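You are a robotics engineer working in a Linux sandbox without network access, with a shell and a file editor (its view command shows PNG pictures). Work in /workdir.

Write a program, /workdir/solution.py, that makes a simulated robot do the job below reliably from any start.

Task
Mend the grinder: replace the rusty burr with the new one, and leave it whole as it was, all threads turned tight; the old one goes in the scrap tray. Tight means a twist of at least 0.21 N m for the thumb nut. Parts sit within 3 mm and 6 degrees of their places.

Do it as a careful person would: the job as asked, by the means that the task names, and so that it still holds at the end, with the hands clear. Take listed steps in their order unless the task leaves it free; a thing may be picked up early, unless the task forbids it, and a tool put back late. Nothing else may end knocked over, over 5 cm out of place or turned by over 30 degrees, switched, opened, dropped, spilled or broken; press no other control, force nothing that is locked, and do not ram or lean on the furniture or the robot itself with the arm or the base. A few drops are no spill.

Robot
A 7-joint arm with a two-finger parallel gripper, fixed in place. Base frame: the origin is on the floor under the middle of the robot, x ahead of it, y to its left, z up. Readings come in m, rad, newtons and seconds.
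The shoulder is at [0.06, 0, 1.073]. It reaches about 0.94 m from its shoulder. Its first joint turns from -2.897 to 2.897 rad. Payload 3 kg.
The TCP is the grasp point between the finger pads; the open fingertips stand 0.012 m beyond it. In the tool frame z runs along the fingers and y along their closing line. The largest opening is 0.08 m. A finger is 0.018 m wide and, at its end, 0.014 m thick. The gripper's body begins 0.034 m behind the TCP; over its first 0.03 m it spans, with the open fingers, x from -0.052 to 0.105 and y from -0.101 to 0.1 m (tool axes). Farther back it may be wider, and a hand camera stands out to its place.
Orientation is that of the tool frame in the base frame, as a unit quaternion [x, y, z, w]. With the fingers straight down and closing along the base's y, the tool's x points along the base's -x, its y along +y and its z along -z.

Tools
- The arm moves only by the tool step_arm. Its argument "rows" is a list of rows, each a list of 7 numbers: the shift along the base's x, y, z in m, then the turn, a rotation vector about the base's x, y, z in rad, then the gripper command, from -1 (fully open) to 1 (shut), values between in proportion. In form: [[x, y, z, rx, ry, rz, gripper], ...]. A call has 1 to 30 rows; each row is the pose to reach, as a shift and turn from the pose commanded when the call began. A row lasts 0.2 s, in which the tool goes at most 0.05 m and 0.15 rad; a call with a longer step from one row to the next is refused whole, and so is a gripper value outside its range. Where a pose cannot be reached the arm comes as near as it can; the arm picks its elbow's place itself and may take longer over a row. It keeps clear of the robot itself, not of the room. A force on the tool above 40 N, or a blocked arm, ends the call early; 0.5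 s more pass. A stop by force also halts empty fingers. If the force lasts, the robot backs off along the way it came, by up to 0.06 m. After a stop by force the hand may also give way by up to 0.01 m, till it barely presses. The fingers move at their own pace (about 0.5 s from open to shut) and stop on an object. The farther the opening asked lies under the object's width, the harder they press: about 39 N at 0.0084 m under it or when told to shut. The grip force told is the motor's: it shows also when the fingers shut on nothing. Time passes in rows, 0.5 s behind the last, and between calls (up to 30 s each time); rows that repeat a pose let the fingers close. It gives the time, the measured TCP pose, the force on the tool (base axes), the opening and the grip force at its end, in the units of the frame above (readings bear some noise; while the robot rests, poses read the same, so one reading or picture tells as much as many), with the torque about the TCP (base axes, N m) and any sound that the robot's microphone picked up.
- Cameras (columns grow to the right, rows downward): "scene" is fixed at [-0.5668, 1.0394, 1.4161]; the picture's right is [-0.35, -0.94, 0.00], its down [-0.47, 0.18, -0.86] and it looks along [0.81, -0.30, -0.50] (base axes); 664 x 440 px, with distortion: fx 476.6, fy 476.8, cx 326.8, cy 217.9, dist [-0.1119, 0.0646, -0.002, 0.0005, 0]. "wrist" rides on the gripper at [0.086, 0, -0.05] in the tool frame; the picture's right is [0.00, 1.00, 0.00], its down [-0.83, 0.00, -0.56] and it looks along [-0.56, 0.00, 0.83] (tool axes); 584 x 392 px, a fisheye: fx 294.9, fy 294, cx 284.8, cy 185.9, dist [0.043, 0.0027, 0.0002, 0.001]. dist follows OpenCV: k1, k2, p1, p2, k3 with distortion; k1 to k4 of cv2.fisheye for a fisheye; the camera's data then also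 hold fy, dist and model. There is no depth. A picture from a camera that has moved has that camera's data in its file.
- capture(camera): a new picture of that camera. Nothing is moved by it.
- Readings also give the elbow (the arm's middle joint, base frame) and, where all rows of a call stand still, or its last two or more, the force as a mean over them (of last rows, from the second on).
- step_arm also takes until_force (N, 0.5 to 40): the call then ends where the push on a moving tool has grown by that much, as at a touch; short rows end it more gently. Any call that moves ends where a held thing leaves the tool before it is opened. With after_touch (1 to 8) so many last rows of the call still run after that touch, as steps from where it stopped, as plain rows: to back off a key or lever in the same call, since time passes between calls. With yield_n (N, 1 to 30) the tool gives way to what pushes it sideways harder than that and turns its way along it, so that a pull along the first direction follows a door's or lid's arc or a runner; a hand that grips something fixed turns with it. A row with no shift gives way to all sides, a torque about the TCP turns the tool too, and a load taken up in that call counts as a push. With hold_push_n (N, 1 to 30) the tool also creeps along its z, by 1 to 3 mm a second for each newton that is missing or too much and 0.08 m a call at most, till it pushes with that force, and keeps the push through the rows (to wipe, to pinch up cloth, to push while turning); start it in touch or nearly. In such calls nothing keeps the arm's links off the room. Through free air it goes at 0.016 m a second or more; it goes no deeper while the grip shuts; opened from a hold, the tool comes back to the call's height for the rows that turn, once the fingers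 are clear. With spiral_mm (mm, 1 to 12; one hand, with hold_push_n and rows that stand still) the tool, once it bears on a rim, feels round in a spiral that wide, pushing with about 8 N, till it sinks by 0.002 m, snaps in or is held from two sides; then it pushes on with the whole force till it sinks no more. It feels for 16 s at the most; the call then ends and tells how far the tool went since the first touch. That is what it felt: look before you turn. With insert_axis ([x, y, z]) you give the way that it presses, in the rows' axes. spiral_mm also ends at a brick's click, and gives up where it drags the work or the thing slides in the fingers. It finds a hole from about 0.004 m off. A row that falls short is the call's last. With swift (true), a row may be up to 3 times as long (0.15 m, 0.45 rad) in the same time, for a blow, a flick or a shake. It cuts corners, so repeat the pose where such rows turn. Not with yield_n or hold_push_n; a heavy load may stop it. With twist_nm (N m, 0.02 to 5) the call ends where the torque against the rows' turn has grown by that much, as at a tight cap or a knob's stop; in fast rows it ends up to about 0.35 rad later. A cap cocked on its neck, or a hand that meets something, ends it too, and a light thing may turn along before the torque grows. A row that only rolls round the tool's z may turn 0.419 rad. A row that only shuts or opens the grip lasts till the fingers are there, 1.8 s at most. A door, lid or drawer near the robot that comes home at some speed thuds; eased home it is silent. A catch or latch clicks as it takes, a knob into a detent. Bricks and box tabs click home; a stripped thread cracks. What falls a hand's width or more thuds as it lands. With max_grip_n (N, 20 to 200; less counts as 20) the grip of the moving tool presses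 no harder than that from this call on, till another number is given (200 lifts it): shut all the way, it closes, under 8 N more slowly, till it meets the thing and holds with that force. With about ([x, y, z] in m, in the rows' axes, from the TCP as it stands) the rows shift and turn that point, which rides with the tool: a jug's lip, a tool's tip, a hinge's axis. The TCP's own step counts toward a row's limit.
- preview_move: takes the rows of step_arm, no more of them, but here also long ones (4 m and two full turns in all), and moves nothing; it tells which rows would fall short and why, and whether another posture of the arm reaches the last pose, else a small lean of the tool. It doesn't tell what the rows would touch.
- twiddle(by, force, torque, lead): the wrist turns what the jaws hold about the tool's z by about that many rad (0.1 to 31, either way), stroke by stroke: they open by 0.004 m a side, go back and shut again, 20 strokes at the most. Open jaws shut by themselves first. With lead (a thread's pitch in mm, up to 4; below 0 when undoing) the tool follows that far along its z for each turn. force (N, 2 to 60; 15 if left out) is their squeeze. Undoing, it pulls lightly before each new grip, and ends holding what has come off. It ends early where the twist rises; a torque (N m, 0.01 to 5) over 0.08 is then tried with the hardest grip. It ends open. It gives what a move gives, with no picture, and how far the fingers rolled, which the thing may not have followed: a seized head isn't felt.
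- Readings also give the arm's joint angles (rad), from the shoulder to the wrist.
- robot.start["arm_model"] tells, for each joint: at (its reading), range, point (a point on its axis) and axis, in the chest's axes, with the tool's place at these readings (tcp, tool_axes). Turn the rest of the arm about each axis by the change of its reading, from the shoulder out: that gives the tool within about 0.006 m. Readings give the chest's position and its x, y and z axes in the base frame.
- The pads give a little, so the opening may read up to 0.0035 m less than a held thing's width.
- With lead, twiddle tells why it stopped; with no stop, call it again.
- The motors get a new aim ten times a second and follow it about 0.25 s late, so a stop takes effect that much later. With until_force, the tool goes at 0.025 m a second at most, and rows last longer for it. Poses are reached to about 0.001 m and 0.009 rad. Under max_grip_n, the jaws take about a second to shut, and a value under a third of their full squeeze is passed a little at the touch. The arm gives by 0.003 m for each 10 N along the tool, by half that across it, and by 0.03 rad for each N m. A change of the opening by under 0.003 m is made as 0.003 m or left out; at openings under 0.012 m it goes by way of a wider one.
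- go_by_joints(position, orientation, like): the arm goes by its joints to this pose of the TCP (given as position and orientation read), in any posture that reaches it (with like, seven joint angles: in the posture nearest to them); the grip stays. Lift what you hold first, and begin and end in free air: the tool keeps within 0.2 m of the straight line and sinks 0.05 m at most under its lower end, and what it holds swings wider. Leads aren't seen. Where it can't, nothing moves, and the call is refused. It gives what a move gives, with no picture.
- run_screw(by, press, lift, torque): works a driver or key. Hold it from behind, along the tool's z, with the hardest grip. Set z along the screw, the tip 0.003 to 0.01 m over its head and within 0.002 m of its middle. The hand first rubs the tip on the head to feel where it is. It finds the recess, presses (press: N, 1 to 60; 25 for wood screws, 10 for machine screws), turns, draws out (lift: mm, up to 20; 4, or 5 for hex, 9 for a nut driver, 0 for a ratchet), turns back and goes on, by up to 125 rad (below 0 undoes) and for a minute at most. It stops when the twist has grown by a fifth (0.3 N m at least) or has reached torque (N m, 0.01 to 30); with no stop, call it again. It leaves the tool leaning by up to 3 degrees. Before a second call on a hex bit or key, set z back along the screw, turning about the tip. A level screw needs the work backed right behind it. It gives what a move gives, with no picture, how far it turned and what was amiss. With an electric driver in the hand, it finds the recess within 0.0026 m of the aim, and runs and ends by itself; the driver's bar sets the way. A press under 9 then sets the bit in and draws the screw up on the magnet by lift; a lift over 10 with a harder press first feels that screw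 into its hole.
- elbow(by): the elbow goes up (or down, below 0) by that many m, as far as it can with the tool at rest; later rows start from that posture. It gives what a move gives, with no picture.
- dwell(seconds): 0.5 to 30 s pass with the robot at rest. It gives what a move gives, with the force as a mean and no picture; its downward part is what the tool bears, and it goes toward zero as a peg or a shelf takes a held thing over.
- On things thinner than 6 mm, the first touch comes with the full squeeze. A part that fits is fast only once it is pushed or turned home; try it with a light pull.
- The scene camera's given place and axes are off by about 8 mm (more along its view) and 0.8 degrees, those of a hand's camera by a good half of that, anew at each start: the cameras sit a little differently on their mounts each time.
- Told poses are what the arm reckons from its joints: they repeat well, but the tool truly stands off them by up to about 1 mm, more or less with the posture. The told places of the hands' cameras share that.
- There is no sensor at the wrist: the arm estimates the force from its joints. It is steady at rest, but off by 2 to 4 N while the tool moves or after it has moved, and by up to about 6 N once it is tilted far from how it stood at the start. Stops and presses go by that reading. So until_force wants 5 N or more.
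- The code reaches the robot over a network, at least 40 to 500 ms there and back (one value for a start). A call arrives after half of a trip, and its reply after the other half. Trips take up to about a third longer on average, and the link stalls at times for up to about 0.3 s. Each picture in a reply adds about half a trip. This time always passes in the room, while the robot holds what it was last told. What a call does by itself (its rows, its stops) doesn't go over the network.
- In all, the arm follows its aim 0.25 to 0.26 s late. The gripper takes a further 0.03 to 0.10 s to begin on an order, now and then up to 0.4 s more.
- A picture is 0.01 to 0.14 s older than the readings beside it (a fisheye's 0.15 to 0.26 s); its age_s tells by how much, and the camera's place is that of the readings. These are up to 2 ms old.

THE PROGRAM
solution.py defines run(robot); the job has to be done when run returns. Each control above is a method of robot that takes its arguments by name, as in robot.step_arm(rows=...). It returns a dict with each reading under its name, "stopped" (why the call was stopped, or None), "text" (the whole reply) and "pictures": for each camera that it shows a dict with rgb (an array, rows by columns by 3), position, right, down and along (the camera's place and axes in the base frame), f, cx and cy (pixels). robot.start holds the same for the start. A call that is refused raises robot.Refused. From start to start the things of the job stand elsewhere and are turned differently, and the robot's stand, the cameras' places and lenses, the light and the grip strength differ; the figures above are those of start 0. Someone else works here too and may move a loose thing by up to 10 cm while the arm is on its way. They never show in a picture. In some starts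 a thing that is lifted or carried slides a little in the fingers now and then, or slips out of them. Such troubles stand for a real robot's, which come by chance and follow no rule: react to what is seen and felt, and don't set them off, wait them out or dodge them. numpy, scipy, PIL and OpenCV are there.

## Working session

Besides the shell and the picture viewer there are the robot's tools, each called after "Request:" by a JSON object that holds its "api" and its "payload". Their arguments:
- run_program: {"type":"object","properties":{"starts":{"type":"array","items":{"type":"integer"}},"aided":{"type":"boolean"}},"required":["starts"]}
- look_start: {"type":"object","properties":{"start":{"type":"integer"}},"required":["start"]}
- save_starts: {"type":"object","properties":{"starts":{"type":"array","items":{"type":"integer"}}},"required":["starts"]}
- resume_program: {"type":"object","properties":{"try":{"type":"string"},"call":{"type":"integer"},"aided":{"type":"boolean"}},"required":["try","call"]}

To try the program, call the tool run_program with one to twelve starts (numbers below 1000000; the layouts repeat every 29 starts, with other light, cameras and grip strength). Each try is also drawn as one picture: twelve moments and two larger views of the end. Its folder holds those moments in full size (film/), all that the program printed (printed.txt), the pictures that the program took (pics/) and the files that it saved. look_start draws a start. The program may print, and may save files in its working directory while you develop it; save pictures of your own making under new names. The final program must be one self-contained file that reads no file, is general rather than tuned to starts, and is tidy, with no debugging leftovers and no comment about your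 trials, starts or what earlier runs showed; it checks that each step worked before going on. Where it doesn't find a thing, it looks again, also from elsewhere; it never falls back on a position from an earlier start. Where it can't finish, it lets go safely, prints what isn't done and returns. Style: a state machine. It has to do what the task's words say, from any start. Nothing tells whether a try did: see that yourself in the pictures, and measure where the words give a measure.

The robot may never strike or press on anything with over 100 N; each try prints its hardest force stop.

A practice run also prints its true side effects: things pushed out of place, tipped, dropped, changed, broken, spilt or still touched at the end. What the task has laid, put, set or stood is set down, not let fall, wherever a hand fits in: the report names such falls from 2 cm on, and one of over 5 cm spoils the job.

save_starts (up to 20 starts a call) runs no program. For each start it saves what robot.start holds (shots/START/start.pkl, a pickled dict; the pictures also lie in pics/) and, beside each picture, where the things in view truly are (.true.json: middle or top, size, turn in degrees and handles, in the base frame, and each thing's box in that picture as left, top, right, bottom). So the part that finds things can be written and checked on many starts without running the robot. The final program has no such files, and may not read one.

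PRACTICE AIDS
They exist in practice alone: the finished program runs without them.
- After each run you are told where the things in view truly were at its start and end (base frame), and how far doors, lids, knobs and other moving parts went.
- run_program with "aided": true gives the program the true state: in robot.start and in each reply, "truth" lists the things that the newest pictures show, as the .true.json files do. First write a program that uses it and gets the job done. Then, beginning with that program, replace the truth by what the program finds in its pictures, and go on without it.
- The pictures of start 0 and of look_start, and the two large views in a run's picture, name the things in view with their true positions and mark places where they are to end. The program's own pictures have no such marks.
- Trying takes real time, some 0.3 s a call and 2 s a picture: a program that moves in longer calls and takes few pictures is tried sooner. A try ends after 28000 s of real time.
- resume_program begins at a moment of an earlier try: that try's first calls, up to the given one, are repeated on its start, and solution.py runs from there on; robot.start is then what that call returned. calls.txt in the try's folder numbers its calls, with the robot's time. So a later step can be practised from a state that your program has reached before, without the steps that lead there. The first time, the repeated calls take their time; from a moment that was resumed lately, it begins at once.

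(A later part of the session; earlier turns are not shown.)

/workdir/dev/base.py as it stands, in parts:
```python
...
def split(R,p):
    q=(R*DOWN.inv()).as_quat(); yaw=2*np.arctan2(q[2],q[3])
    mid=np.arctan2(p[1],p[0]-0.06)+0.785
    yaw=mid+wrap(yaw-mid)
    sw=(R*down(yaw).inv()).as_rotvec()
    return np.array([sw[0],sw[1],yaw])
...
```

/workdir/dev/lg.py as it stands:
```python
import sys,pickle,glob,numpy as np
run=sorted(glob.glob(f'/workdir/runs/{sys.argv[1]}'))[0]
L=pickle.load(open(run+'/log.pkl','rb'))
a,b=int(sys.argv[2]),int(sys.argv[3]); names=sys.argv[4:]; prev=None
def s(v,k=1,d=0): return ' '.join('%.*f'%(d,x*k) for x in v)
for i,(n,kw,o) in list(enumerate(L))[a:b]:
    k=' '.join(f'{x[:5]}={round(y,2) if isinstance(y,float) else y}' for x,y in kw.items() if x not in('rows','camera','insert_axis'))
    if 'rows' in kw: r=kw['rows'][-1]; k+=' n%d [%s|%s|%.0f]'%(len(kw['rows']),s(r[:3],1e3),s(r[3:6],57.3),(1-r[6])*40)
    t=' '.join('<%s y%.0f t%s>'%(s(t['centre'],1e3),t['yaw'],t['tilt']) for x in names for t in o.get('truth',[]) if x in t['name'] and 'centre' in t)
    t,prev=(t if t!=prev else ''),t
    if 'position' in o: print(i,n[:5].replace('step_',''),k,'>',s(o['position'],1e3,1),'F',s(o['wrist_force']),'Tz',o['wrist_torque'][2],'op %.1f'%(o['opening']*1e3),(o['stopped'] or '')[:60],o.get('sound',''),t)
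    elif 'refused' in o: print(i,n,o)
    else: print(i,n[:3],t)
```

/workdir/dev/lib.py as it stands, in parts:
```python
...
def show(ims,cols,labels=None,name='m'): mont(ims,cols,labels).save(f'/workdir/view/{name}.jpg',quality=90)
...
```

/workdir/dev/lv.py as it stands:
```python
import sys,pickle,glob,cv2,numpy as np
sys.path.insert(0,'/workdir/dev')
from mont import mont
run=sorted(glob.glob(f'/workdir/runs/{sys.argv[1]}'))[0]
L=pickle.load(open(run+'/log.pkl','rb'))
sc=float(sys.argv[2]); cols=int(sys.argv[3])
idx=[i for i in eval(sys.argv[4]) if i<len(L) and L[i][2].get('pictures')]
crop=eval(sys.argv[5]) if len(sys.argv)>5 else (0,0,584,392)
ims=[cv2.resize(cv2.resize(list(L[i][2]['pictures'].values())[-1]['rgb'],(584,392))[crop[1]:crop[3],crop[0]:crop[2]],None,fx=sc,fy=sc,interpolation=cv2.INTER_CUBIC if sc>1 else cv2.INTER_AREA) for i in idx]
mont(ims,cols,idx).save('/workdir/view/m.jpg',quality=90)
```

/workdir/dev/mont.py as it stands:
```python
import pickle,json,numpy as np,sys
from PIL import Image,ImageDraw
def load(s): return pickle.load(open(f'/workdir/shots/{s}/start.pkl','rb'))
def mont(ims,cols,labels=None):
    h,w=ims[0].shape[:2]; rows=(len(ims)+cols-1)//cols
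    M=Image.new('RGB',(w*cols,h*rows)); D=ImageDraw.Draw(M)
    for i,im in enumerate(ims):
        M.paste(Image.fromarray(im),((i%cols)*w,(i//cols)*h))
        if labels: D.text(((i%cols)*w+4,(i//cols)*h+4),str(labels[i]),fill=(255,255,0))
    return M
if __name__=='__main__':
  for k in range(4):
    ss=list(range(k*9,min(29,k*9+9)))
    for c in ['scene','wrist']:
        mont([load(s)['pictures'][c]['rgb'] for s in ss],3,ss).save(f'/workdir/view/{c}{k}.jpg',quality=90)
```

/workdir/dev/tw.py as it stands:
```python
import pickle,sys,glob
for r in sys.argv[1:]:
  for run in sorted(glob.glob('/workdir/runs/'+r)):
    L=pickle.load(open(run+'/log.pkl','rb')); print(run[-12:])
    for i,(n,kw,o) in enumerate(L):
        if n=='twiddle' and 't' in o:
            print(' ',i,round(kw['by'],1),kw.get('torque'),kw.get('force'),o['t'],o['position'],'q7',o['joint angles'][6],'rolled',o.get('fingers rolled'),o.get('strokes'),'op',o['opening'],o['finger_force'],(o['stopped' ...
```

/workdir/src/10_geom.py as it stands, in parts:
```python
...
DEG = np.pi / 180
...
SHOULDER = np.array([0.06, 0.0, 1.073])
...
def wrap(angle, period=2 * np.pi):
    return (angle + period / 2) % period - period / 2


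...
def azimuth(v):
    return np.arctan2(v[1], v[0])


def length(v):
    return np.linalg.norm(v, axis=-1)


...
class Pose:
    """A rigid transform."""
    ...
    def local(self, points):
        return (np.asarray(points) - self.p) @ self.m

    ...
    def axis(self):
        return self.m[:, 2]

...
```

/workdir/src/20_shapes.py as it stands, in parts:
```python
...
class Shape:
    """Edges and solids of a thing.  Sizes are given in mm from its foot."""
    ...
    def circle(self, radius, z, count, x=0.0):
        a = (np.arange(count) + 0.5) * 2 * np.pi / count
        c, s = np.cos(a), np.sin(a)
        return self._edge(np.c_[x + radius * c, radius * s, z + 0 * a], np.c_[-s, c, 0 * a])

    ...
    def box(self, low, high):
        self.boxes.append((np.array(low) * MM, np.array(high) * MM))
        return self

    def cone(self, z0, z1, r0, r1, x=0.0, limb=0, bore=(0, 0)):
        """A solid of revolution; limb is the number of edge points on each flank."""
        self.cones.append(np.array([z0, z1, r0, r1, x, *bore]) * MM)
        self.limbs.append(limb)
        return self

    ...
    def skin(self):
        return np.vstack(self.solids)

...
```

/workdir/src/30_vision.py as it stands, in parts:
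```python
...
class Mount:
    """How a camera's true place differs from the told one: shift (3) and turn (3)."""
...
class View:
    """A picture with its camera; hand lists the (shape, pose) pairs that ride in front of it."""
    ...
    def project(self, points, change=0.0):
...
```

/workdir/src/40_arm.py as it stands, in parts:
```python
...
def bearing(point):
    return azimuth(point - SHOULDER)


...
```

```bash
cd /workdir; ls -l --time-style=full-iso runs/027*/log.pkl runs/027*/solution.py | cut -c30-; nproc; python3 dev/tw.py 027_start25 027_start3 027_start12 027_start22; grep -h "crank_skew\|nut_twist" runs/027*/trace.txt; tail -22 runs/027_start25/trace.txt
```

```text
3715 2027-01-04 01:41:30.694368777 +0000 runs/027_start12/log.pkl
5655 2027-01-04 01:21:53.320794858 +0000 runs/027_start12/solution.py
1824 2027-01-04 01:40:49.130367024 +0000 runs/027_start22/log.pkl
5655 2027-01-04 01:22:15.324678116 +0000 runs/027_start22/solution.py
8613 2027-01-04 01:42:26.202371118 +0000 runs/027_start25/log.pkl
5655 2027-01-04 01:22:13.226522716 +0000 runs/027_start25/solution.py
8942 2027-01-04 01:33:11.082347704 +0000 runs/027_start26/log.pkl
5655 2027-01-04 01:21:53.340648492 +0000 runs/027_start26/solution.py
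2855 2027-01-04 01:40:29.426366192 +0000 runs/027_start3/log.pkl
5655 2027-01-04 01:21:50.547154474 +0000 runs/027_start3/solution.py
9655 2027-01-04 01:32:57.394347126 +0000 runs/027_start38/log.pkl
5655 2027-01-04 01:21:52.739065092 +0000 runs/027_start38/solution.py
2
/027_start25
  320 6.3 0.3 25 769.3 [0.2726, 0.6596, 0.9062] q7 -0.532 rolled 6.283 4 op 0.0429 0.2   F 0.9
  332 12.6 0.3 25 834.7 [0.2715, 0.6595, 0.902] q7 -0.639 rolled 12.566 6 op 0.0427 0.1   F -0.6
  333 12.6 0.3 25 886.2 [0.284, 0.657, 0.8972] q7 2.07 rolled 2.077 7 op 0.0286 21.3 the arm has no room for the strokes  F 0.3
s/027_start3
  351 6.3 0.3 25 825.9 [0.3871, 0.5364, 0.9075] q7 2.073 rolled 6.283 3 op 0.0427 0.0   F 2.2
  363 12.6 0.3 25 887.3 [0.3868, 0.5362, 0.905] q7 2.072 rolled 12.566 5 op 0.0427 0.1   F 2.3
  365 12.6 0.3 25 943.2 [0.3869, 0.5367, 0.9033] q7 -0.482 rolled 12.566 6 op 0.0419 0.0   F 2.7
  366 12.6 0.3 25 979.8 [0.3868, 0.5365, 0.9028] q7 -1.185 rolled 6.44 5 op 0.0419 0.0 the twist at the wrist rose to the torque asked for  F 1.5
/027_start12
  310 6.3 0.3 25 715.3 [0.5183, 0.6414, 0.9066] q7 -0.682 rolled 6.283 4 op 0.042 0.1   F -0.7
  321 12.6 0.3 25 779.0 [0.5182, 0.6423, 0.9038] q7 -0.679 rolled 12.566 6 op 0.042 0.1   F 0.8
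  322 12.6 0.3 25 831.3 [0.5185, 0.643, 0.9018] q7 -0.661 rolled 12.566 6 op 0.042 0.1   F 0.1
  323 12.6 0.3 25 868.3 [0.5175, 0.6436, 0.9018] q7 -1.37 rolled 6.266 5 op 0.0418 0.0 the twist at the wrist rose to the torque asked for  F 0.0
/027_start22
  333 6.3 0.3 25 753.1 [0.3168, 0.5418, 0.9069] q7 -0.642 rolled 6.283 4 op 0.0419 0.2   F -0.3
  344 12.6 0.3 25 816.4 [0.3171, 0.5411, 0.9037] q7 -0.565 rolled 12.566 6 op 0.042 0.0   F 0.3
  345 12.6 0.3 25 869.5 [0.3169, 0.5414, 0.9022] q7 -0.536 rolled 12.566 6 op 0.042 0.0   F 0.9
  346 12.6 0.3 25 906.5 [0.3173, 0.541, 0.902] q7 -1.185 rolled 6.196 5 op 0.042 0.1 the twist at the wrist rose to the torque asked for  F -0.3
#352 nut_twist 0.43
#358 crank_skew -0.5 fit 0.63 body 0.59 [518.8 642.6 719.7] 173.9 | err [-0.2  0.6 -0.3] 179.9 true [-6.0, 173.0]
#351 nut_twist 0.47
#357 crank_skew -4.7 fit 0.52 body 0.64 [317.7 541.6 719.9] -7.0 | err [ 0.7  0.6 -0.1] 1.0 true [-8.0, -11.0]
#337 nut_twist -0.23
#366 nut_twist 0.41
#369 crank_skew TROUBLE the arm did not arrive (out of reach) 0.56
#375 crank_skew TROUBLE the grinder is not where it was 0.22
#396 crank_skew -2.2 fit 0.45 body 0.57 [-80.6 503.  720.5] 98.4 | err [-0.6 -1.   0.5] 1.4 true [97.0, 97.0]
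#371 nut_twist 0.40
#377 crank_skew -5.6 fit 0.53 body 0.55 [386.7 536.8 720.1] -79.3 | err [-0.3  0.8  0.1] 0.7 true [-80.0, -85.0]
#306 fit == done t 715
#309 follow_part thumb nut True 0.74 [201.4 542.  728.5] tilt 0.3 | err [-0.6  2.  -0.5] tilt 0
#313 pick_up == done t 728
#315 follow_hold thumb nut 0.77 off [ 0.5 -1.3  0.9] lean 1.3  1.3 | err [0.2 0.5 0.8] tilt 1
#315 follow_body 0.43 [272.4 660.3 720.5] -34.0 | err [0.4 1.3 0.5] 3.0
#318 lower 4.0 [272.3 661.  908.8]
#325 inspect_seat thumb nut True 0.64 amiss False [272.7 659.6 903.3] tilt 1.1 | err [0.7 0.6 0.3] tilt 0
#325 fit == done t 775
#328 follow_body 0.56 [272.2 659.7 720.5] -36.0 | err [0.2 0.7 0.5] 1.0
#337 nut_twist -0.23
#366 nut_twist 0.41
#367 tighten == done t 922
#369 crank_skew TROUBLE the arm did not arrive (out of reach) 0.56
#369 check TROUBLE the arm did not arrive (out of reach) 0.56
#371 recover == done t 930
#375 crank_skew TROUBLE the grinder is not where it was 0.22
#375 check TROUBLE the grinder is not where it was 0.22
#376 recover == done t 937
#392 survey 0.65 [-79.9 506.5 720.5] 98.1 | err [0.1 2.5 0.5] 1.1
#396 crank_skew -2.2 fit 0.45 body 0.57 [-80.6 503.  720.5] 98.4 | err [-0.6 -1.   0.5] 1.4 true [97.0, 97.0]
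#402 feel_nut_top 0.9093
#404 check == done t 993
```

```bash
cd /workdir && python3 dev/lg.py 027_start25 316 322 nut body crank;  python3 dev/lg.py 027_start25 331 340 nut body crank; python3 dev/lg.py 027_start25 365 372 nut body; python3 - <<'E'
import pickle
for r,idx in(('027_start25',(333,369)),):
    L=pickle.load(open(f'runs/{r}/log.pkl','rb'))
    for i in idx: print(L[i][2]['text'][-700:-100])
for r in('027_start38','027_start26'):
    L=pickle.load(open(f'runs/{r}/log.pkl','rb'))
    i=[i for i,(n,k,o) in enumerate(L) if 'out of reach' in o.get('text','')][0]
    j=max(k for k in range(i) if 'position' in L[k][2])
    print(r,i,L[j][2]['position'],L[j][2]['joint angles'],len(L[i][1]['rows']),L[i][1]['rows'][-1]); print(L[i][2]['text'][:-100])
E
```

```text
316   n3 [0 -0 -13|-1 -0 -0|16] > 271.7 661.8 923.0 F -2 -0 1 Tz 0.14 op 27.7   <272 660 918 y26 t1> <272 659 810 y-37 t0> <307 632 892 y-37 t6>
317  until=7 n10 [0 0 -18|0 0 0|16] > 272.3 661.0 908.8 F -2 -1 1 Tz 0.09 op 27.7 stopped in row 10: the force on the tool changed by as much   <272 659 904 y26 t0> <272 659 810 y-37 t0> <308 632 892 y-37 t6>
318  until=7 n3 [0 0 -4|0 0 0|16] > 272.3 661.0 908.8 F -2 -1 1 Tz 0.09 op 27.7 stopped in row 3: the force on the tool changed by as much a  
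319   n2 [0 0 0|0 0 0|46] > 271.3 661.1 909.0 F -2 -1 1 Tz 0.14 op 45.8   
320 twidd by=6.28 lead=1.0 force=25 torqu=0.3 > 272.6 659.6 906.2 F -2 -1 1 Tz -0.04 op 42.9   <272 659 903 y26 t0> <272 659 810 y-37 t0> <307 632 892 y-37 t6>
321  until=11 n4 [0 0 39|0 0 0|43] > 272.3 659.6 946.0 F -3 -1 0 Tz -0.2 op 42.9   
331  until=7 n6 [0 0 -25|0 0 0|46] > 272.4 659.6 908.5 F -2 -1 0 Tz 0.21 op 46.0   <272 659 903 y26 t0> <272 659 810 y-37 t0> <307 632 892 y-37 t6>
332 twidd by=12.57 lead=1.0 force=25 torqu=0.3 > 271.5 659.5 902.0 F -2 -2 -1 Tz 0.07 op 42.7   <272 659 901 y17 t0> <272 659 810 y-37 t0> <308 633 892 y-37 t5>
333 twidd by=12.57 lead=1.0 force=25 torqu=0.3 > 284.0 657.0 897.2 F -0 1 0 Tz 0.17 op 28.6 the arm has no room for the strokes  <283 659 900 y-178 t0> <283 659 810 y-52 t0> <310 623 893 y-54 t4>
334   n20 [0 0 0|0 0 155|29] > 286.8 654.1 897.4 F -3 -6 1 Tz -0.81 op 28.8   <288 655 901 y-25 t0> <288 655 810 y32 t0> <322 681 896 y38 t0>
335   n2 [0 0 0|0 0 0|16] > 286.8 654.1 897.4 F -3 -6 2 Tz -0.79 op 28.8   
336   n1 [0 0 0|0 0 -1|16] > 286.8 654.0 897.3 F -1 -8 1 Tz -0.39 op 28.8   
337   n2 [0 0 0|0 0 0|46] > 282.6 655.7 897.7 F -10 -0 0 Tz -0.16 op 44.9   <291 654 902 y-25 t1> <289 654 811 y32 t1> <326 680 895 y36 t3>
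338   n2 [0 0 0|0 0 0|16] > 286.7 653.7 897.4 F -3 -5 1 Tz -0.1 op 29.0   <287 655 901 y-25 t0> <287 655 810 y33 t0> <321 681 896 y37 t1>
339   n1 [0 0 0|0 0 -1|16] > 286.7 653.8 897.5 F -2 -10 2 Tz -0.22 op 28.8   <287 655 901 y-26 t0> <287 655 810 y33 t0> <321 681 896 y38 t1>
365   n1 [0 0 0|0 0 -1|16] > 286.8 654.3 897.7 F 2 -5 2 Tz 0.28 op 27.5   <287 655 901 y-46 t0> <287 655 810 y33 t0>
366   n2 [0 0 0|0 0 0|46] > 282.3 656.3 898.5 F -9 2 1 Tz -0.13 op 44.4   <289 652 902 y-46 t1> <288 654 811 y33 t1>
367  until=11 n5 [0 0 49|0 0 0|46] > 280.3 658.4 897.8 F -5 4 -2 Tz 0.01 op 44.9 stopped in row 2: the force on the tool changed by as much a  <287 654 901 y-46 t0> <287 654 810 y34 t0>
368   n2 [0 0 0|0 0 0|80] > 275.2 661.0 900.1 F -11 1 4 Tz -0.17 op 78.3   <295 646 904 y-46 t4> <291 650 814 y34 t3>
369   n7 [10 -22 68|1 1 19|80] > 294.3 634.8 958.8 F -3 -1 -23 Tz 0.06 op 79.6   <319 626 960 y-27 t1> <319 627 870 y52 t1>
370  until=11 n2 [0 0 2|0 0 0|80] > 294.2 635.6 960.8 F -3 -1 -23 Tz -0.04 op 79.6   <319 627 962 y-27 t1> <318 628 872 y52 t1>
371 elbow by=0.2 > 294.6 635.0 960.4 F -2 -3 -23 Tz -0.16 op 79.6   <320 625 960 y-27 t1> <319 626 869 y51 t1>
t: 886.2
position: [0.284, 0.657, 0.8972]
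orientation: [0.655, 0.755, -0.007, -0.004]
wrist_force: [-0.3, 0.9, 0.3]
wrist_torque: [0.37, -0.13, 0.17]
opening: 0.0286
finger_force: 21.3
joint angles: [2.143, 1.539, -1.613, 1.503, 1.55, 1.63, 2.07]
elbow: [-0.042, 0.3098, 1.086]
chest position: [0.0001, 0.0001, 1.0729]
chest axes: [[1.0, 0.0, 0.0], [0.0, 1.0, -0.0001
t: 926.5
position: [0.2943, 0.6348, 0.9588]
orientation: [-0.572, 0.82, 0.009, -0.005]
wrist_force: [-3.4, -1.2, -22.6]
mean force: [-2.7, -1.0, -21.78]
wrist_torque: [0.38, 0.29, 0.06]
opening: 0.0796
finger_force: 0.3
joint angles: [2.169, 1.236, -1.489, 1.578, 1.255, 1.501, -0.6]
elbow: [-0.0419, 0.2953, 1.1699]
joints allow a turn about the tool's z of: [2.618, -3.142]
chest position: [0
027_start38 195 [0.6366, 0.2479, 0.8109] [1.072, 0.881, -0.876, 1.866, -1.712, -0.326, -0.747] 30 [-0.07488697142292322, -0.3611217580899457, 0.14221023291277168, 0.4556418061647554, 0.3626349354103286, -2.3875196798559335, -0.25]
t: 467.2
position: [0.6246, 0.1926, 0.9576]
orientation: [0.957, -0.167, 0.232, -0.046]
wrist_force: [-0.2, -0.2, -0.2]
wrist_torque: [0.16, 0.04, -0.03]
opening: 0.0502
finger_force: 0.1
joint angles: [0.852, 0.543, -0.625, 1.674, -2.859, -0.567, 0.511]
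elbow: [0.2421, 0.1339, 1.3091]
out of reach, approached as far as the arm can: row 12 (row 12: joint 5, 6 at its end (1 is at the shoulder); short by 0.018 m and 0.122 rad)
joints allow a turn about the tool's z of: [1.571, -4.014]
chest position: [0.
027_start26 172 [0.396, 0.4184, 0.9377] [-0.817, -0.838, 1.618, 2.527, -0.96, -0.344, -1.312] 30 [-0.2175567021865597, 0.13951637717425347, -0.16676754116408066, -0.005128075010644792, 0.0055642839214924125, 0.6015582399914466, 0.04999999999999982]
t: 373.7
position: [0.2325, 0.5233, 0.7954]
orientation: [0.845, 0.364, 0.361, -0.155]
wrist_force: [0.1, 0.8, -3.5]
wrist_torque: [0.11, 0.08, 0.23]
opening: 0.0492
finger_force: 38.1
joint angles: [-0.932, -0.923, 2.334, 2.466, 0.066, -0.572, -2.21]
elbow: [-0.063, 0.266, 1.2181]
out of reach, approached as far as the arm can: row 21 (row 21: joint 6 at its end (1 is at the shoulder); short by 0.011 m and 0.035 rad)
joints allow a turn about the tool's z of: [4.538, -0.698]
ch
```

```bash
cd /workdir && python3 - <<'E'
import pickle,numpy as np,glob
exec(open('dev/lib.py').read())
L=pickle.load(open('runs/027_start3/log.pkl','rb'))
m=L[0][2]['arm_model']; print(m if not isinstance(m,dict) else {k:v for k,v in m.items()})
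# leaned low poses
for run in sorted(glob.glob('runs/02[347]*')):
    L=pickle.load(open(run+'/log.pkl','rb')); seen=[]
    for i,(n,k,o) in enumerate(L):
        if 'position' not in o: continue
        t=Pose(o['position'],Rot.from_quat(o['orientation']))
        if t.p[2]<.84 and t.axis[2]>-.9 and all(length(t.p-s)>.03 for s in seen):
            seen.append(t.p); print(run[5:],i,'r %.2f z %.2f lean %.0f dir %.0f'%(length((t.p-SHOULDER)[:2]),t.p[2],180-t.tilt/DEG,wrap(azimuth(t.axis)-bearing(t.p))/DEG),np.array(o['joint angles'])[2:])
E
```

```text
{'at': [1.03411, -0.06161, 0.02374, 2.12825, 0.0014, 1.07512, 1.05627], 'range': [[-2.86234, 2.86234], [-1.72788, 1.72788], [-2.86234, 2.86234], [0.10472, 3.03687], [-2.86234, 2.86234], [-0.57596, 3.12414], [-3.64774, 2.07694]], 'point': [[0.06, 0.0, 0.0], [0.06, 0.0, 0.0], [0.05, -0.0167, 0.3154], [0.0905, 0.055, 0.3205], [0.2757, 0.3834, 0.2104], [0.2757, 0.3834, 0.2104], [0.3189, 0.46, 0.1033]], 'axis': [[0.0, 0.0, 1.0], [-0.8594, 0.5113, 0.0], [-0.0315, -0.0529, 0.9981], [-0.8712, 0.4909, -0.0015], [0.4324, 0.766, -0.4757], [-0.8709, 0.4915, -0.0002], [0.0, -0.0002, -1.0]], 'slides': [False, False, False, False, False, False, False], 'tcp': [0.3189, 0.46, 0.0033], 'tool_axes': [[-1.0, -0.0007, 0.0], [-0.0007, 1.0, -0.0002], [0.0, -0.0002, -1.0]]}
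023_start37 98 r 0.79 z 0.83 lean 48 dir -30 [-0.13  1.43 -1.43  0.31 -1.26]
023_start37 102 r 0.79 z 0.76 lean 50 dir -23 [-0.12  1.29 -1.75  0.22 -1.05]
023_start37 106 r 0.79 z 0.80 lean 50 dir -23 [-0.11  1.36 -1.68  0.22 -1.13]
023_start37 115 r 0.57 z 0.79 lean 33 dir -23 [-0.1   2.1  -2.02  0.16 -0.81]
023_start37 118 r 0.58 z 0.75 lean 33 dir -22 [-0.03  2.02 -2.15  0.2  -0.68]
023_start37 123 r 0.76 z 0.80 lean 48 dir 4 [-0.57  1.55 -0.87 -0.51 -2.01]
023_start37 126 r 0.76 z 0.75 lean 48 dir 4 [-0.59  1.47 -0.74 -0.55 -2.05]
024_start17 95 r 0.66 z 0.83 lean 48 dir -30 [ 0.04  1.93 -1.96  0.43 -0.79]
024_start17 99 r 0.83 z 0.76 lean 49 dir 0 [ 0.04  0.99 -1.47 -0.08 -1.79]
024_start17 103 r 0.83 z 0.80 lean 49 dir 0 [ 0.07  1.11 -1.43 -0.07 -1.86]
024_start17 127 r 0.80 z 0.79 lean 34 dir -45 [ 0.24  1.25 -1.11  0.66 -1.55]
024_start17 130 r 0.80 z 0.75 lean 34 dir -68 [ 0.21  0.92 -0.97  0.96 -1.35]
024_start17 135 r 0.73 z 0.81 lean 48 dir -6 [ 0.28  1.58 -2.42  0.19 -0.89]
024_start17 139 r 0.73 z 0.75 lean 48 dir -6 [ 0.32  1.51 -2.51  0.24 -0.85]
024_start29 95 r 0.63 z 0.83 lean 48 dir -30 [-0.04  2.05 -2.04  0.43 -0.66]
024_start29 114 r 0.50 z 0.76 lean 42 dir -22 [-0.04  2.34 -2.52  0.46 -0.23]
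024_start29 118 r 0.50 z 0.80 lean 42 dir -22 [-0.06  2.38 -2.45  0.4  -0.33]
024_start29 127 r 0.71 z 0.79 lean 34 dir -45 [ 0.12  1.67 -1.21  0.52 -1.32]
024_start29 130 r 0.72 z 0.75 lean 34 dir -44 [ 0.08  1.61 -1.27  0.48 -1.25]
024_start29 136 r 0.57 z 0.80 lean 48 dir 89 [0.26 1.95 0.85 0.95 0.7 ]
024_start29 139 r 0.57 z 0.74 lean 48 dir 89 [0.26 1.89 0.86 0.89 0.65]
027_start12 178 r 0.79 z 0.83 lean 48 dir -30 [-0.24  1.46 -1.36  0.26 -1.26]
027_start12 183 r 0.54 z 0.76 lean 48 dir -23 [-0.17  2.24 -2.52  0.49 -0.17]
027_start12 187 r 0.54 z 0.80 lean 48 dir -23 [-0.19  2.29 -2.47  0.44 -0.26]
027_start12 198 r 0.78 z 0.79 lean 48 dir -23 [-0.22  1.38 -1.6   0.16 -1.14]
027_start12 201 r 0.79 z 0.75 lean 34 dir -23 [ 0.1   1.34 -1.11  0.29 -1.82]
027_start12 207 r 0.67 z 0.81 lean 48 dir -110 [-0.12  1.2  -0.6   1.43 -0.79]
027_start12 210 r 0.67 z 0.75 lean 48 dir -110 [-0.12  1.12 -0.59  1.4  -0.76]
027_start22 183 r 0.60 z 0.83 lean 48 dir -30 [ 0.01  2.14 -2.1   0.46 -0.61]
027_start22 188 r 0.62 z 0.77 lean 48 dir -22 [-0.07  1.97 -2.37  0.39 -0.41]
027_start22 192 r 0.62 z 0.81 lean 48 dir -22 [-0.09  2.02 -2.3   0.34 -0.5 ]
027_start22 202 r 0.73 z 0.79 lean 48 dir -22 [ 0.12  1.62 -2.04  0.35 -0.92]
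027_start22 205 r 0.73 z 0.75 lean 48 dir -22 [ 0.13  1.54 -2.09  0.37 -0.87]
027_start22 210 r 0.52 z 0.84 lean 48 dir 7 [ 1.05  2.37 -2.81  0.42 -1.06]
027_start22 211 r 0.52 z 0.80 lean 48 dir 7 [ 1.01  2.35 -2.85  0.5  -1.15]
027_start22 215 r 0.52 z 0.74 lean 48 dir 7 [ 1.02  2.32 -2.86  0.65 -1.64]
027_start25 166 r 0.69 z 0.83 lean 48 dir -30 [ 0.32  1.85 -1.95  0.55 -0.95]
027_start25 171 r 0.51 z 0.76 lean 48 dir -23 [ 0.31  2.37 -2.51  0.67 -0.38]
027_start25 175 r 0.51 z 0.80 lean 48 dir -23 [ 0.32  2.41 -2.45  0.59 -0.43]
027_start25 185 r 0.78 z 0.79 lean 48 dir -22 [ 0.45  1.46 -1.99  0.5  -1.23]
027_start25 189 r 0.77 z 0.75 lean 33 dir -23 [ 0.52  1.38 -1.55  0.51 -1.7 ]
027_start25 208 r 0.50 z 0.80 lean 48 dir -23 [ 0.65  2.46 -2.45  0.71 -0.55]
027_start25 211 r 0.50 z 0.75 lean 48 dir -23 [ 0.59  2.4  -2.55  0.83 -0.53]
027_start26 167 r 0.54 z 0.83 lean 48 dir -30 [ 1.87  2.48 -0.65 -0.57 -1.25]
027_start26 172 r 0.55 z 0.80 lean 46 dir -25 [ 2.33  2.47  0.07 -0.57 -2.21]
027_start26 177 r 0.55 z 0.83 lean 46 dir -25 [ 2.26  2.51  0.04 -0.52 -2.25]
027_start26 218 r 0.55 z 0.80 lean 46 dir -26 [ 2.41  2.46  0.21 -0.56 -2.39]
027_start3 164 r 0.63 z 0.83 lean 48 dir -30 [-0.24  2.03 -2.02  0.35 -0.62]
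027_start3 169 r 0.52 z 0.76 lean 48 dir -22 [ 0.03  2.3  -2.52  0.56 -0.26]
027_start3 173 r 0.52 z 0.80 lean 48 dir -23 [ 0.03  2.35 -2.45  0.51 -0.34]
027_start3 183 r 0.68 z 0.79 lean 48 dir -45 [-0.09  1.82 -1.61  0.55 -0.81]
027_start3 186 r 0.68 z 0.75 lean 34 dir -45 [ 0.01  1.77 -1.33  0.43 -1.14]
027_start3 191 r 0.49 z 0.80 lean 48 dir -19 [ 0.05  2.45 -2.59  0.55 -0.24]
027_start3 194 r 0.49 z 0.74 lean 48 dir -19 [ 0.07  2.4  -2.65  0.66 -0.18]
027_start38 168 r 0.65 z 0.83 lean 48 dir -30 [-0.76  1.89 -1.98  0.06 -0.38]
027_start38 173 r 0.75 z 0.77 lean 48 dir -22 [-0.91  1.51 -1.11 -0.26 -1.08]
027_start38 177 r 0.75 z 0.81 lean 48 dir -22 [-0.82  1.57 -1.19 -0.19 -1.15]
027_start38 187 r 0.63 z 0.79 lean 48 dir -23 [-0.24  1.95 -2.35  0.3  -0.36]
027_start38 190 r 0.63 z 0.75 lean 34 dir -22 [-0.41  1.81 -1.96 -0.04 -0.69]
```

```bash
cd /workdir && grep -A7 -B1 -m1 "TROUBLE" runs/027_start12/trace.txt; grep "follow_body" runs/027_start12/trace.txt | tail -5; grep -A3 -B1 -m1 "TROUBLE" runs/027_start25/trace.txt;  grep -A3 -B1 -m1 "TROUBLE" runs/027_start22/trace.txt; grep -A3 -B1 -m1 "TROUBLE" runs/027_start3/trace.txt
```

```text
#243 follow_part hopper True 0.79 [240.9 560.6 743.9] tilt 0.2 | err [-0.1  0.6 -0.1] tilt 0 dyaw 179.9
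#248 pick_up TROUBLE the jaws did not close on the hopper 0.79
#250 recover == done t 562
#261 examine hopper 0.83 [304.1 492.4 744.3] tilt 0.0 | err [0.1 0.4 0.3] tilt 0 dyaw 179.8
#261 search == done t 586
#264 follow_part hopper True 0.81 [303.9 492.5 744. ] tilt 0.2 | err [-0.1  0.5 -0. ] tilt 0 dyaw 179.9
#267 pick_up == done t 598
#269 follow_hold hopper 0.69 off [-0.2  0.2 -0.2] lean -0.7  1.3 | err [-0.4  0.5 -0.7] tilt 1 dyaw -179.9
#269 follow_body 0.72 [517.8 643.  719.7] 175.5 | err [-0.2  1.  -0.3] 179.5
#232 follow_body 0.70 [517.9 642.2 719.7] 175.7 | err [-0.1  0.2 -0.3] 179.7
#269 follow_body 0.72 [517.8 643.  719.7] 175.5 | err [-0.2  1.  -0.3] 179.5
#288 follow_body 0.74 [517.9 642.3 719.7] 177.0 | err [-0.1  0.3 -0.3] -179.0
#305 follow_body 0.67 [517.6 642.5 719.7] 175.4 | err [-0.4  0.5 -0.3] 179.4
#318 follow_body 0.69 [518.  642.5 719.7] 176.0 | err [-1.   0.5 -0.3] 180.0
#251 follow_part hopper False 0.03 [ 13.7 611.4 745.4] tilt 0.5 | err [-71.3  60.4   1.4] tilt 0 dyaw 7.9
#251 pick_up TROUBLE the hopper is not where it was 0.03
#253 recover == done t 608
#264 examine hopper 0.66 [ 84.5 551.6 746. ] tilt 0.0 | err [-0.5  0.6  2. ] tilt 0 dyaw -179.0
#264 search == done t 632
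#266 follow_part crank False 0.08 [517.5 631.1 738.7] tilt 0.0 | err [-31.5 -47.9  -0.3] tilt 0 dyaw -0.8
#266 pick_up TROUBLE the crank is not where it was 0.08
#268 recover == done t 598
#279 examine crank 0.72 [549.1 679.2 739.3] tilt 0.0 | err [0.1 0.2 0.3] tilt 0 dyaw 0.1
#279 search == done t 621
#264 follow_part thumb nut True 0.70 [521.6 584.1 728.6] tilt 0.3 | err [-0.4  0.1 -0.4] tilt 0
#266 pick_up TROUBLE the fingers met something on their way to the thumb nut 0.70
#268 recover == done t 610
#280 examine thumb nut 0.62 [521.4 583.6 728.5] tilt 0.0 | err [-0.6 -0.4 -0.5] tilt 0
#280 search == done t 636
```

```bash
cd /workdir && head -12 runs/027_start12/trace.txt | cut -c1-150; grep "crank" runs/027_start12/trace.txt | cut -c1-150; python3 dev/lg.py 027_start12 242 249 hopper; python3 dev/lg.py 027_start3 263 267 nut crank; grep "nut\|crank" runs/027_start3/trace.txt | cut -c1-120| head -8; python3 dev/lv.py 027_start3 1 2 "[264,280]"; cp view/m.jpg view/a.jpg;  python3 dev/lv.py 027_start12 0.6 4 "range(1,32)"
```

```text
#16 survey 0.74 [515.3 640.3 724.6] 176.5 | err [-3.7 -0.7  4.6] -179.5
#34 feel_nut_top 0.9067
#34 calibrate 0.65 [518.3 641.3 719.7] 175.9 | err [-0.7  0.3 -0.3] 179.9 mount [-1.3  1.3  6.   2.4  0.6 -0.5]
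#39 examine new burr 0.68 [610.5 387.3 742.1] tilt 0.0 | err [-0.5  0.3 -0.9] tilt 0
#39 search == done t 71
#42 follow_body 0.67 [518.2 641.7 719.7] 175.8 | err [-0.8  0.7 -0.3] 179.8
#123 follow_body 0.67 [517.5 642.4 719.7] 175.2 | err [-0.5  0.4 -0.3] 179.2
#123 unscrew == done t 272
#124 follow_hold thumb nut 0.74 off [-0.6 -0.3  0.3] lean 0.1  0.3 | err [-0.6 -0.2 -0.6] tilt 0
#124 parking thumb nut cost 1.1
#128 lower 5.6 [520.2 499.4 733. ]
#131 follow_part thumb nut True 0.58 [520.2 500.7 727.7] tilt 0.4 | err [-0.8  1.7 -1.3] tilt 0
#140 follow_hold crank 0.45 off [-0.5 -0.   0.5] lean 2.8  3.0 | err [-87.7   7.4   4.8] tilt 5 dyaw 179.5
#140 parking crank cost 1.5
#146 follow_part crank False 0.31 [339.8 566.6 738.3] tilt 0.0 | err [-85.2  11.6  -0.7] tilt 0 dyaw 178.9
#157 examine crank 0.71 [425.1 554.7 738.4] tilt 0.0 | err [ 0.1 -0.3 -0.6] tilt 0 dyaw -0.0
#282 follow_part crank True 0.56 [424.3 555.7 737.8] tilt 0.4 | err [-0.7  0.7 -1.2] tilt 0 dyaw 0.4
#288 follow_hold crank 0.83 off [-0.1 -0.   0.1] lean -0.1  0.3 | err [ 1.3 -0.  -0.5] tilt 1 dyaw -0.5
#297 inspect_seat crank True 0.67 amiss False [473.9 645.1 892.3] tilt 4.7 | err [-0.1  0.1  0.3] tilt 5 dyaw 0.5
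#358 crank_skew -0.5 fit 0.63 body 0.59 [518.8 642.6 719.7] 173.9 | err [-0.2  0.6 -0.3] 179.9 true [-6.0, 173.0]
242   n22 [-279 -73 -92|0 -0 17|36] > 240.2 560.9 823.1 F -0 -2 0 Tz 0.0 op 36.4   <241 560 744 y-63 t0>
243 cap 
244   n3 [1 -0 -20|-0 0 0|36] > 241.4 559.7 802.8 F 0 -1 2 Tz -0.04 op 36.4   <304 492 744 y-63 t0>
245   n2 [-0 0 0|-0 -0 0|36] > 241.3 560.8 803.7 F -1 -0 1 Tz 0.01 op 36.4   
246  until=7 n8 [0 0 -36|0 0 0|36] > 241.2 561.1 767.6 F 0 -0 1 Tz 0.07 op 36.4   
247   n2 [0 0 0|0 0 0|11] > 241.2 561.0 767.6 F 0 -0 1 Tz 0.09 op 11.4   
248   n2 [0 0 0|0 0 0|36] > 241.2 561.0 767.6 F 0 -0 1 Tz 0.07 op 36.4   
263   n27 [132 55 -198|0 0 68|46] > 521.6 583.8 788.8 F -2 1 1 Tz 0.04 op 45.7   <522 584 729 y92 t0> <396 493 892 y-80 t6>
264 cap 
265   n3 [-0 0 -20|1 0 -0|46] > 521.8 584.1 768.5 F -2 1 1 Tz -0.01 op 45.7   
266  until=7 n7 [0 0 -35|0 0 0|46] > 526.4 585.0 741.3 F -2 1 2 Tz 0.07 op 45.7   
#34 feel_nut_top 0.9071
#123 follow_hold thumb nut 0.80 off [ 0.9  0.6 -0.8] lean -0.5  0.3 | err [ 1.1  1.2 -0.1] tilt 0
#123 parking thumb nut cost 1.4
#128 follow_part thumb nut True 0.70 [521.7 583.8 728.8] tilt 0.1 | err [-0.3 -0.2 -0.2] tilt 0
#137 follow_hold crank 0.72 off [-0.1  0.7  0.5] lean 4.1  4.0 | err [-0.1  2.4 -0.2] tilt 5 dyaw 0.3
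#137 parking crank cost 1.3
#143 follow_part crank True 0.58 [423.  356.  738.6] tilt 0.2 | err [ 1.   0.  -0.4] tilt 0 dyaw 0.8
#246 follow_part crank True 0.64 [423.  356.4 738.3] tilt 0.3 | err [ 1.   0.4 -0.7] tilt 0 dyaw 0.6
```

View /workdir/view/a.jpg

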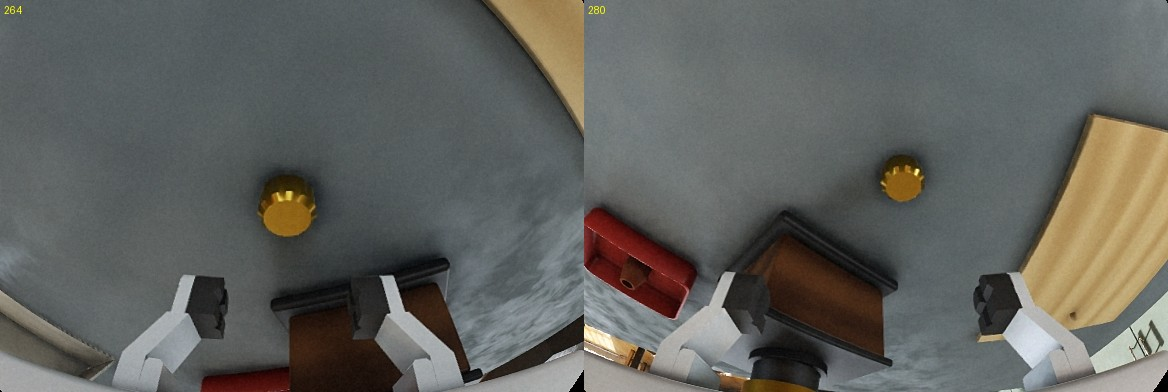

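View /workdir/view/m.jpg

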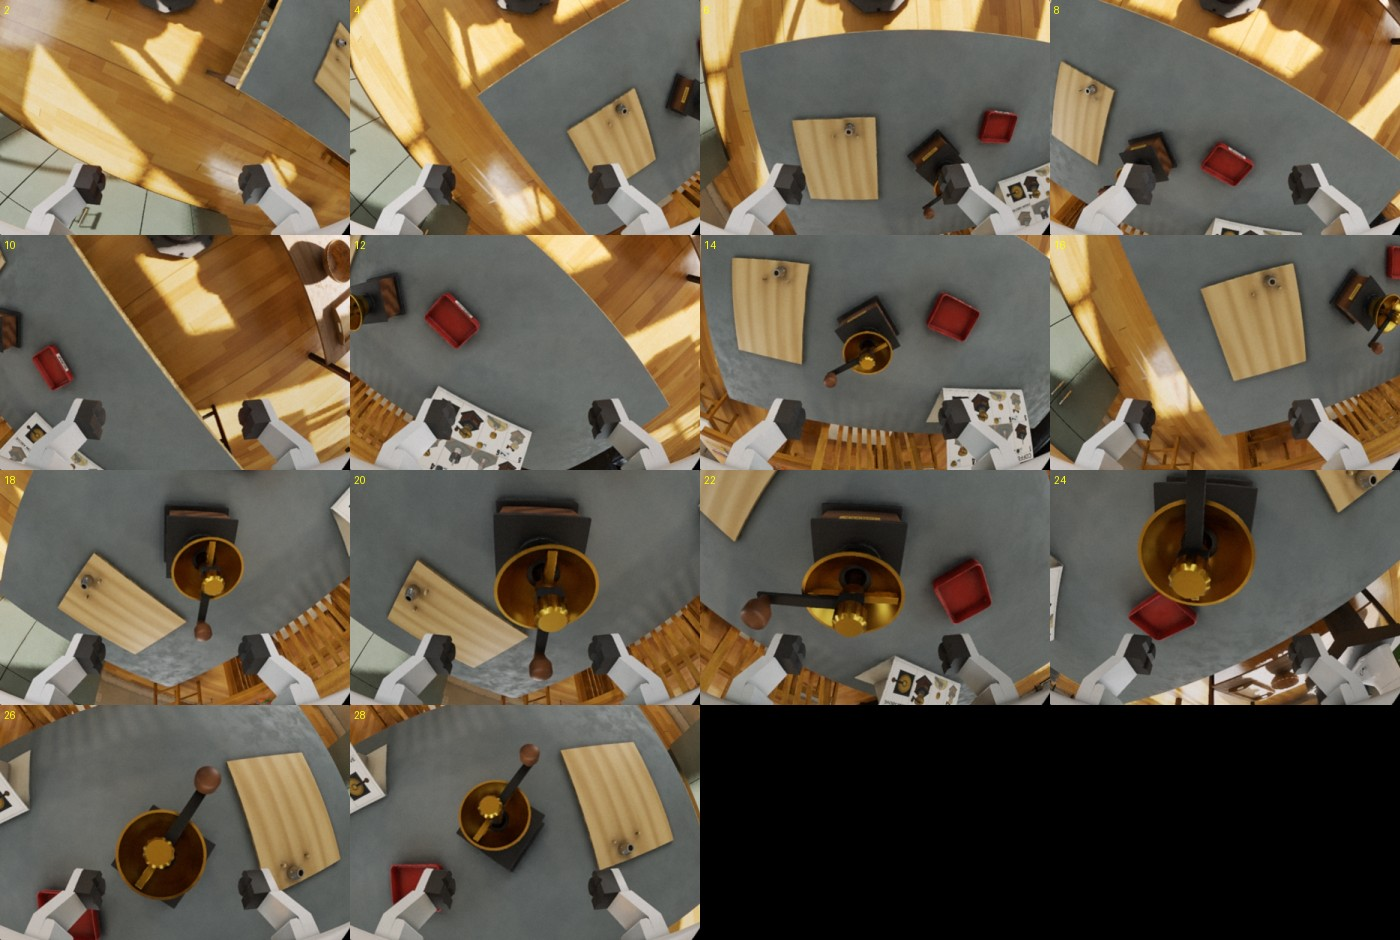

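```bash
cd /workdir && python3 - <<'E'
import pickle,glob,numpy as np
L=pickle.load(open('runs/027_start3/log.pkl','rb'))
for i in (125,263,266): print(L[i][2]['text'][150:-100]); print()
for run in sorted(glob.glob('runs/027*')):
    L=pickle.load(open(run+'/log.pkl','rb'))
    print(run,L[0][2]['joint angles'],[ (i,L[i-1][2].get('elbow',[0,0,0])[2],o['elbow'][2],o['joint angles'][:3]) for i,(n,k,o) in enumerate(L) if n=='elbow' and 'elbow' in o][:2])
L=pickle.load(open('runs/027_start26/log.pkl','rb'))
for i in list(range(1,46,4))+list(range(50,170,12)):
    if 'elbow' in L[i][2]: print(i,L[i][2]['joint angles'],L[i][2]['elbow'])
E
```

```text
pening: 0.0274
finger_force: 45.0
joint angles: [0.787, 1.096, 0.161, 1.234, -0.185, 0.815, -2.271]
elbow: [0.276, 0.2351, 1.145]
joints allow a turn about the tool's z of: [4.712, -1.571]
the forearm leant on something, up to 30 N
chest position: [-0

rist_torque: [-0.01, -0.08, 0.04]
opening: 0.0457
finger_force: 0.1
joint angles: [0.569, 1.063, 0.482, 1.255, -0.524, 0.951, -1.852]
elbow: [0.3019, 0.1999, 1.163]
joints allow a turn about the tool's z of: [4.363, -1.92]
chest position: [-0.0, -0.0, 1.073]
chest axes: 

opening: 0.0457
finger_force: 0.0
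joint angles: [0.592, 1.162, 0.454, 1.194, -0.541, 0.887, -1.85]
elbow: [0.3051, 0.2082, 1.1301]
joints allow a turn about the tool's z of: [4.363, -1.92]
the forearm leant on something, up to 27 N
chest position: [-0.0001, -0.0006, 1.0729]
chest axes: [[1.0, 0.0, 0.

runs/027_start12 [0.791, -0.73, -0.098, 2.513, -0.068, 1.356, 0.733] [(250, 1.3531, 1.357, [0.927, 0.269, 0.346])]
runs/027_start22 [1.227, -0.571, 0.037, 2.477, 0.021, 1.236, 1.25] [(268, 1.1713, 1.254, [0.604, 0.752, 0.487])]
runs/027_start25 [0.74, -0.319, 0.037, 2.41, 0.005, 1.052, 0.768] [(253, 1.3199, 1.3439, [0.904, 0.384, 0.777]), (371, 1.171, 1.304, [1.651, 0.555, -0.522])]
runs/027_start26 [0.604, -0.258, 0.988, 2.032, 0.227, 1.26, 1.504] [(174, 1.265, 1.2792, [-1.04, -0.672, 2.487]), (178, 1.2479, 1.2658, [-1.037, -0.724, 2.487])]
runs/027_start3 [1.033, -0.061, 0.024, 2.128, 0.002, 1.075, 1.056] [(268, 1.237, 1.241, [0.572, 0.799, 0.483]), (287, 1.2389, 1.245, [0.668, 0.771, 0.339])]
runs/027_start38 [0.562, -0.182, 0.005, 2.066, 0.002, 1.257, 0.567] [(197, 1.3091, 1.3091, [0.855, 0.543, -0.628]), (200, 1.3102, 1.3102, [0.852, 0.538, -0.637])]
1 [0.782, 0.333, 1.107, 1.698, -0.253, 1.593, 0.199] [0.1061, 0.15, 1.359]
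5 [0.089, 0.215, 0.67, 1.702, -0.11, 1.571, 0.089] [0.1849, 0.0631, 1.3678]
9 [-0.452, 0.175, 0.112, 1.702, -0.017, 1.569, 0.012] [0.186, -0.0508, 1.3699]
13 [0.513, 0.618, 0.681, 1.19, -0.361, 1.55, 0.185] [0.2399, 0.1609, 1.2931]
17 [0.314, -0.051, 0.576, 2.258, 0.033, 0.927, 0.97] [0.097, 0.0589, 1.3921]
21 [0.131, 0.208, 0.775, 2.211, -0.209, 0.794, -0.459] [0.1741, 0.073, 1.37]
25 [0.051, 0.063, 0.817, 2.412, -1.887, 0.353, -0.983] [0.1331, 0.0641, 1.3851]
29 [0.099, 0.206, 0.801, 2.239, -0.215, 0.764, -0.634] [0.1749, 0.0712, 1.371]
33 [0.099, 0.197, 0.801, 2.239, -0.202, 0.77, -0.641] [0.172, 0.0712, 1.3722]
41 [0.086, 0.199, 0.817, 2.231, -0.213, 0.784, -0.639] [0.1721, 0.07, 1.3719]
45 [0.384, 0.255, 0.504, 2.255, -0.19, 0.672, 0.922] [0.1839, 0.0929, 1.3611]
50 [-0.143, 0.436, 1.04, 2.234, -0.565, 0.756, -1.965] [0.24, 0.0459, 1.3421]
62 [-0.117, 0.417, 1.014, 2.231, -0.531, 0.757, -1.986] [0.235, 0.05, 1.3442]
74 [-0.101, 0.4, 0.995, 2.238, -0.51, 0.742, -2.0] [0.2299, 0.052, 1.3469]
86 [-0.091, 0.391, 0.986, 2.238, -0.496, 0.742, -2.007] [0.228, 0.0539, 1.3481]
98 [-0.068, 0.375, 0.965, 2.236, -0.471, 0.744, -2.023] [0.2242, 0.0569, 1.35]
110 [-0.063, 0.37, 0.96, 2.236, -0.461, 0.742, -2.032] [0.223, 0.0569, 1.3499]
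134 [0.08, 0.253, 0.819, 2.239, -0.271, 0.749, 0.565] [0.188, 0.0711, 1.3651]
146 [0.538, 0.876, 0.52, 1.655, -0.702, 0.691, 0.815] [0.287, 0.183, 1.22]
158 [0.447, 0.447, 0.483, 2.538, -0.815, 0.279, 0.988] [0.2261, 0.1222, 1.3261]
```

```bash
cd /workdir && cat > dev/fk.py <<'E'
exec(open('/workdir/dev/lib.py').read())
def fk(m,q):
    T=Pose([0,0,1.073]); out=[]
    for p,a,q0,x in zip(m['point'],m['axis'],m['at'],q):
        r=Rot.from_rotvec(np.array(a)*(x-q0)); T=T*Pose(p-r.apply(p),r); out.append((T(p),T.r.apply(a)))
    return out,T(m['tcp'])
def link5(m,q):
    o,_=fk(m,q); z,y=o[4][1],o[5][1]; return Pose(o[4][0],Rot.from_matrix(np.array([np.cross(y,z),y,z]).T))
E
cat > dev/t7.py <<'E'
exec(open('/workdir/dev/fk.py').read())
L=pickle.load(open('/workdir/runs/027_start3/log.pkl','rb')); m=L[0][2]['arm_model']
for i in (125,266):
    F=link5(m,L[i][2]['joint angles']); print(F.p,[F.local(p)*1e3 for p in([.402,.452,.905],[.387,.536,.9])])
for run in sorted(glob.glob('/workdir/runs/02[347]*')):
    L=pickle.load(open(run+'/log.pkl','rb'))
    s=set()
    for i,(n,k,o) in enumerate(L):
        for l in o.get('text','').split('\n'):
            if ':' not in l and l.strip() and n!='capture' and i: s.add((i,l[:70]))
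    print(run[-11:],sorted(s)[:4])
ims=[]
FORE=Shape().cone(-400,-220,58,58).box((-45,30,-230),(45,128,45)).box((-50,-50,-50),(50,50,50))
for r in('027_start3','027_start26','027_start38'):
    L=pickle.load(open(f'/workdir/runs/{r}/log.pkl','rb')); o=L[0][2]; v=View(o['pictures']['scene'],Mount(),[])
    F=link5(o['arm_model'],o['joint angles']); im=cv2.resize(v.rgb.astype(np.uint8),None,fx=2,fy=2)
    for u in v.project(F(FORE.skin[::5]))*2: cv2.circle(im,tuple(u.astype(int)),1,(255,0,0),-1)
    c=(v.project(F.p)*2).astype(int); ims.append(cv2.getRectSubPix(im,(460,460),(int(c[0])+40,int(c[1]))))
show(ims,3)
E
python3 dev/t7.py
```

```text
[0.47 0.51 0.94] [array([ 87.64,  27.43, -36.64]), array([49.74, 86.19, 12.52])]
[0.49 0.5  0.95] [array([ 85.01,  56.42, -38.6 ]), array([ 45.39, 105.12,  19.39])]
023_start29 []
023_start37 []
024_start17 []
024_start25 []
024_start29 []
024_start38 []
027_start12 []
027_start22 [(144, 'the forearm leant on something, up to 45 N'), (145, 'the forearm leant on something, up to 44 N'), (146, 'the forearm leant on something, up to 42 N'), (147, 'the forearm leant on something, up to 43 N')]
027_start25 []
027_start26 []
/027_start3 [(125, 'the forearm leant on something, up to 30 N'), (126, 'the forearm leant on something, up to 31 N'), (127, 'the forearm leant on something, up to 30 N'), (266, 'the forearm leant on something, up to 27 N')]
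027_start38 []
```

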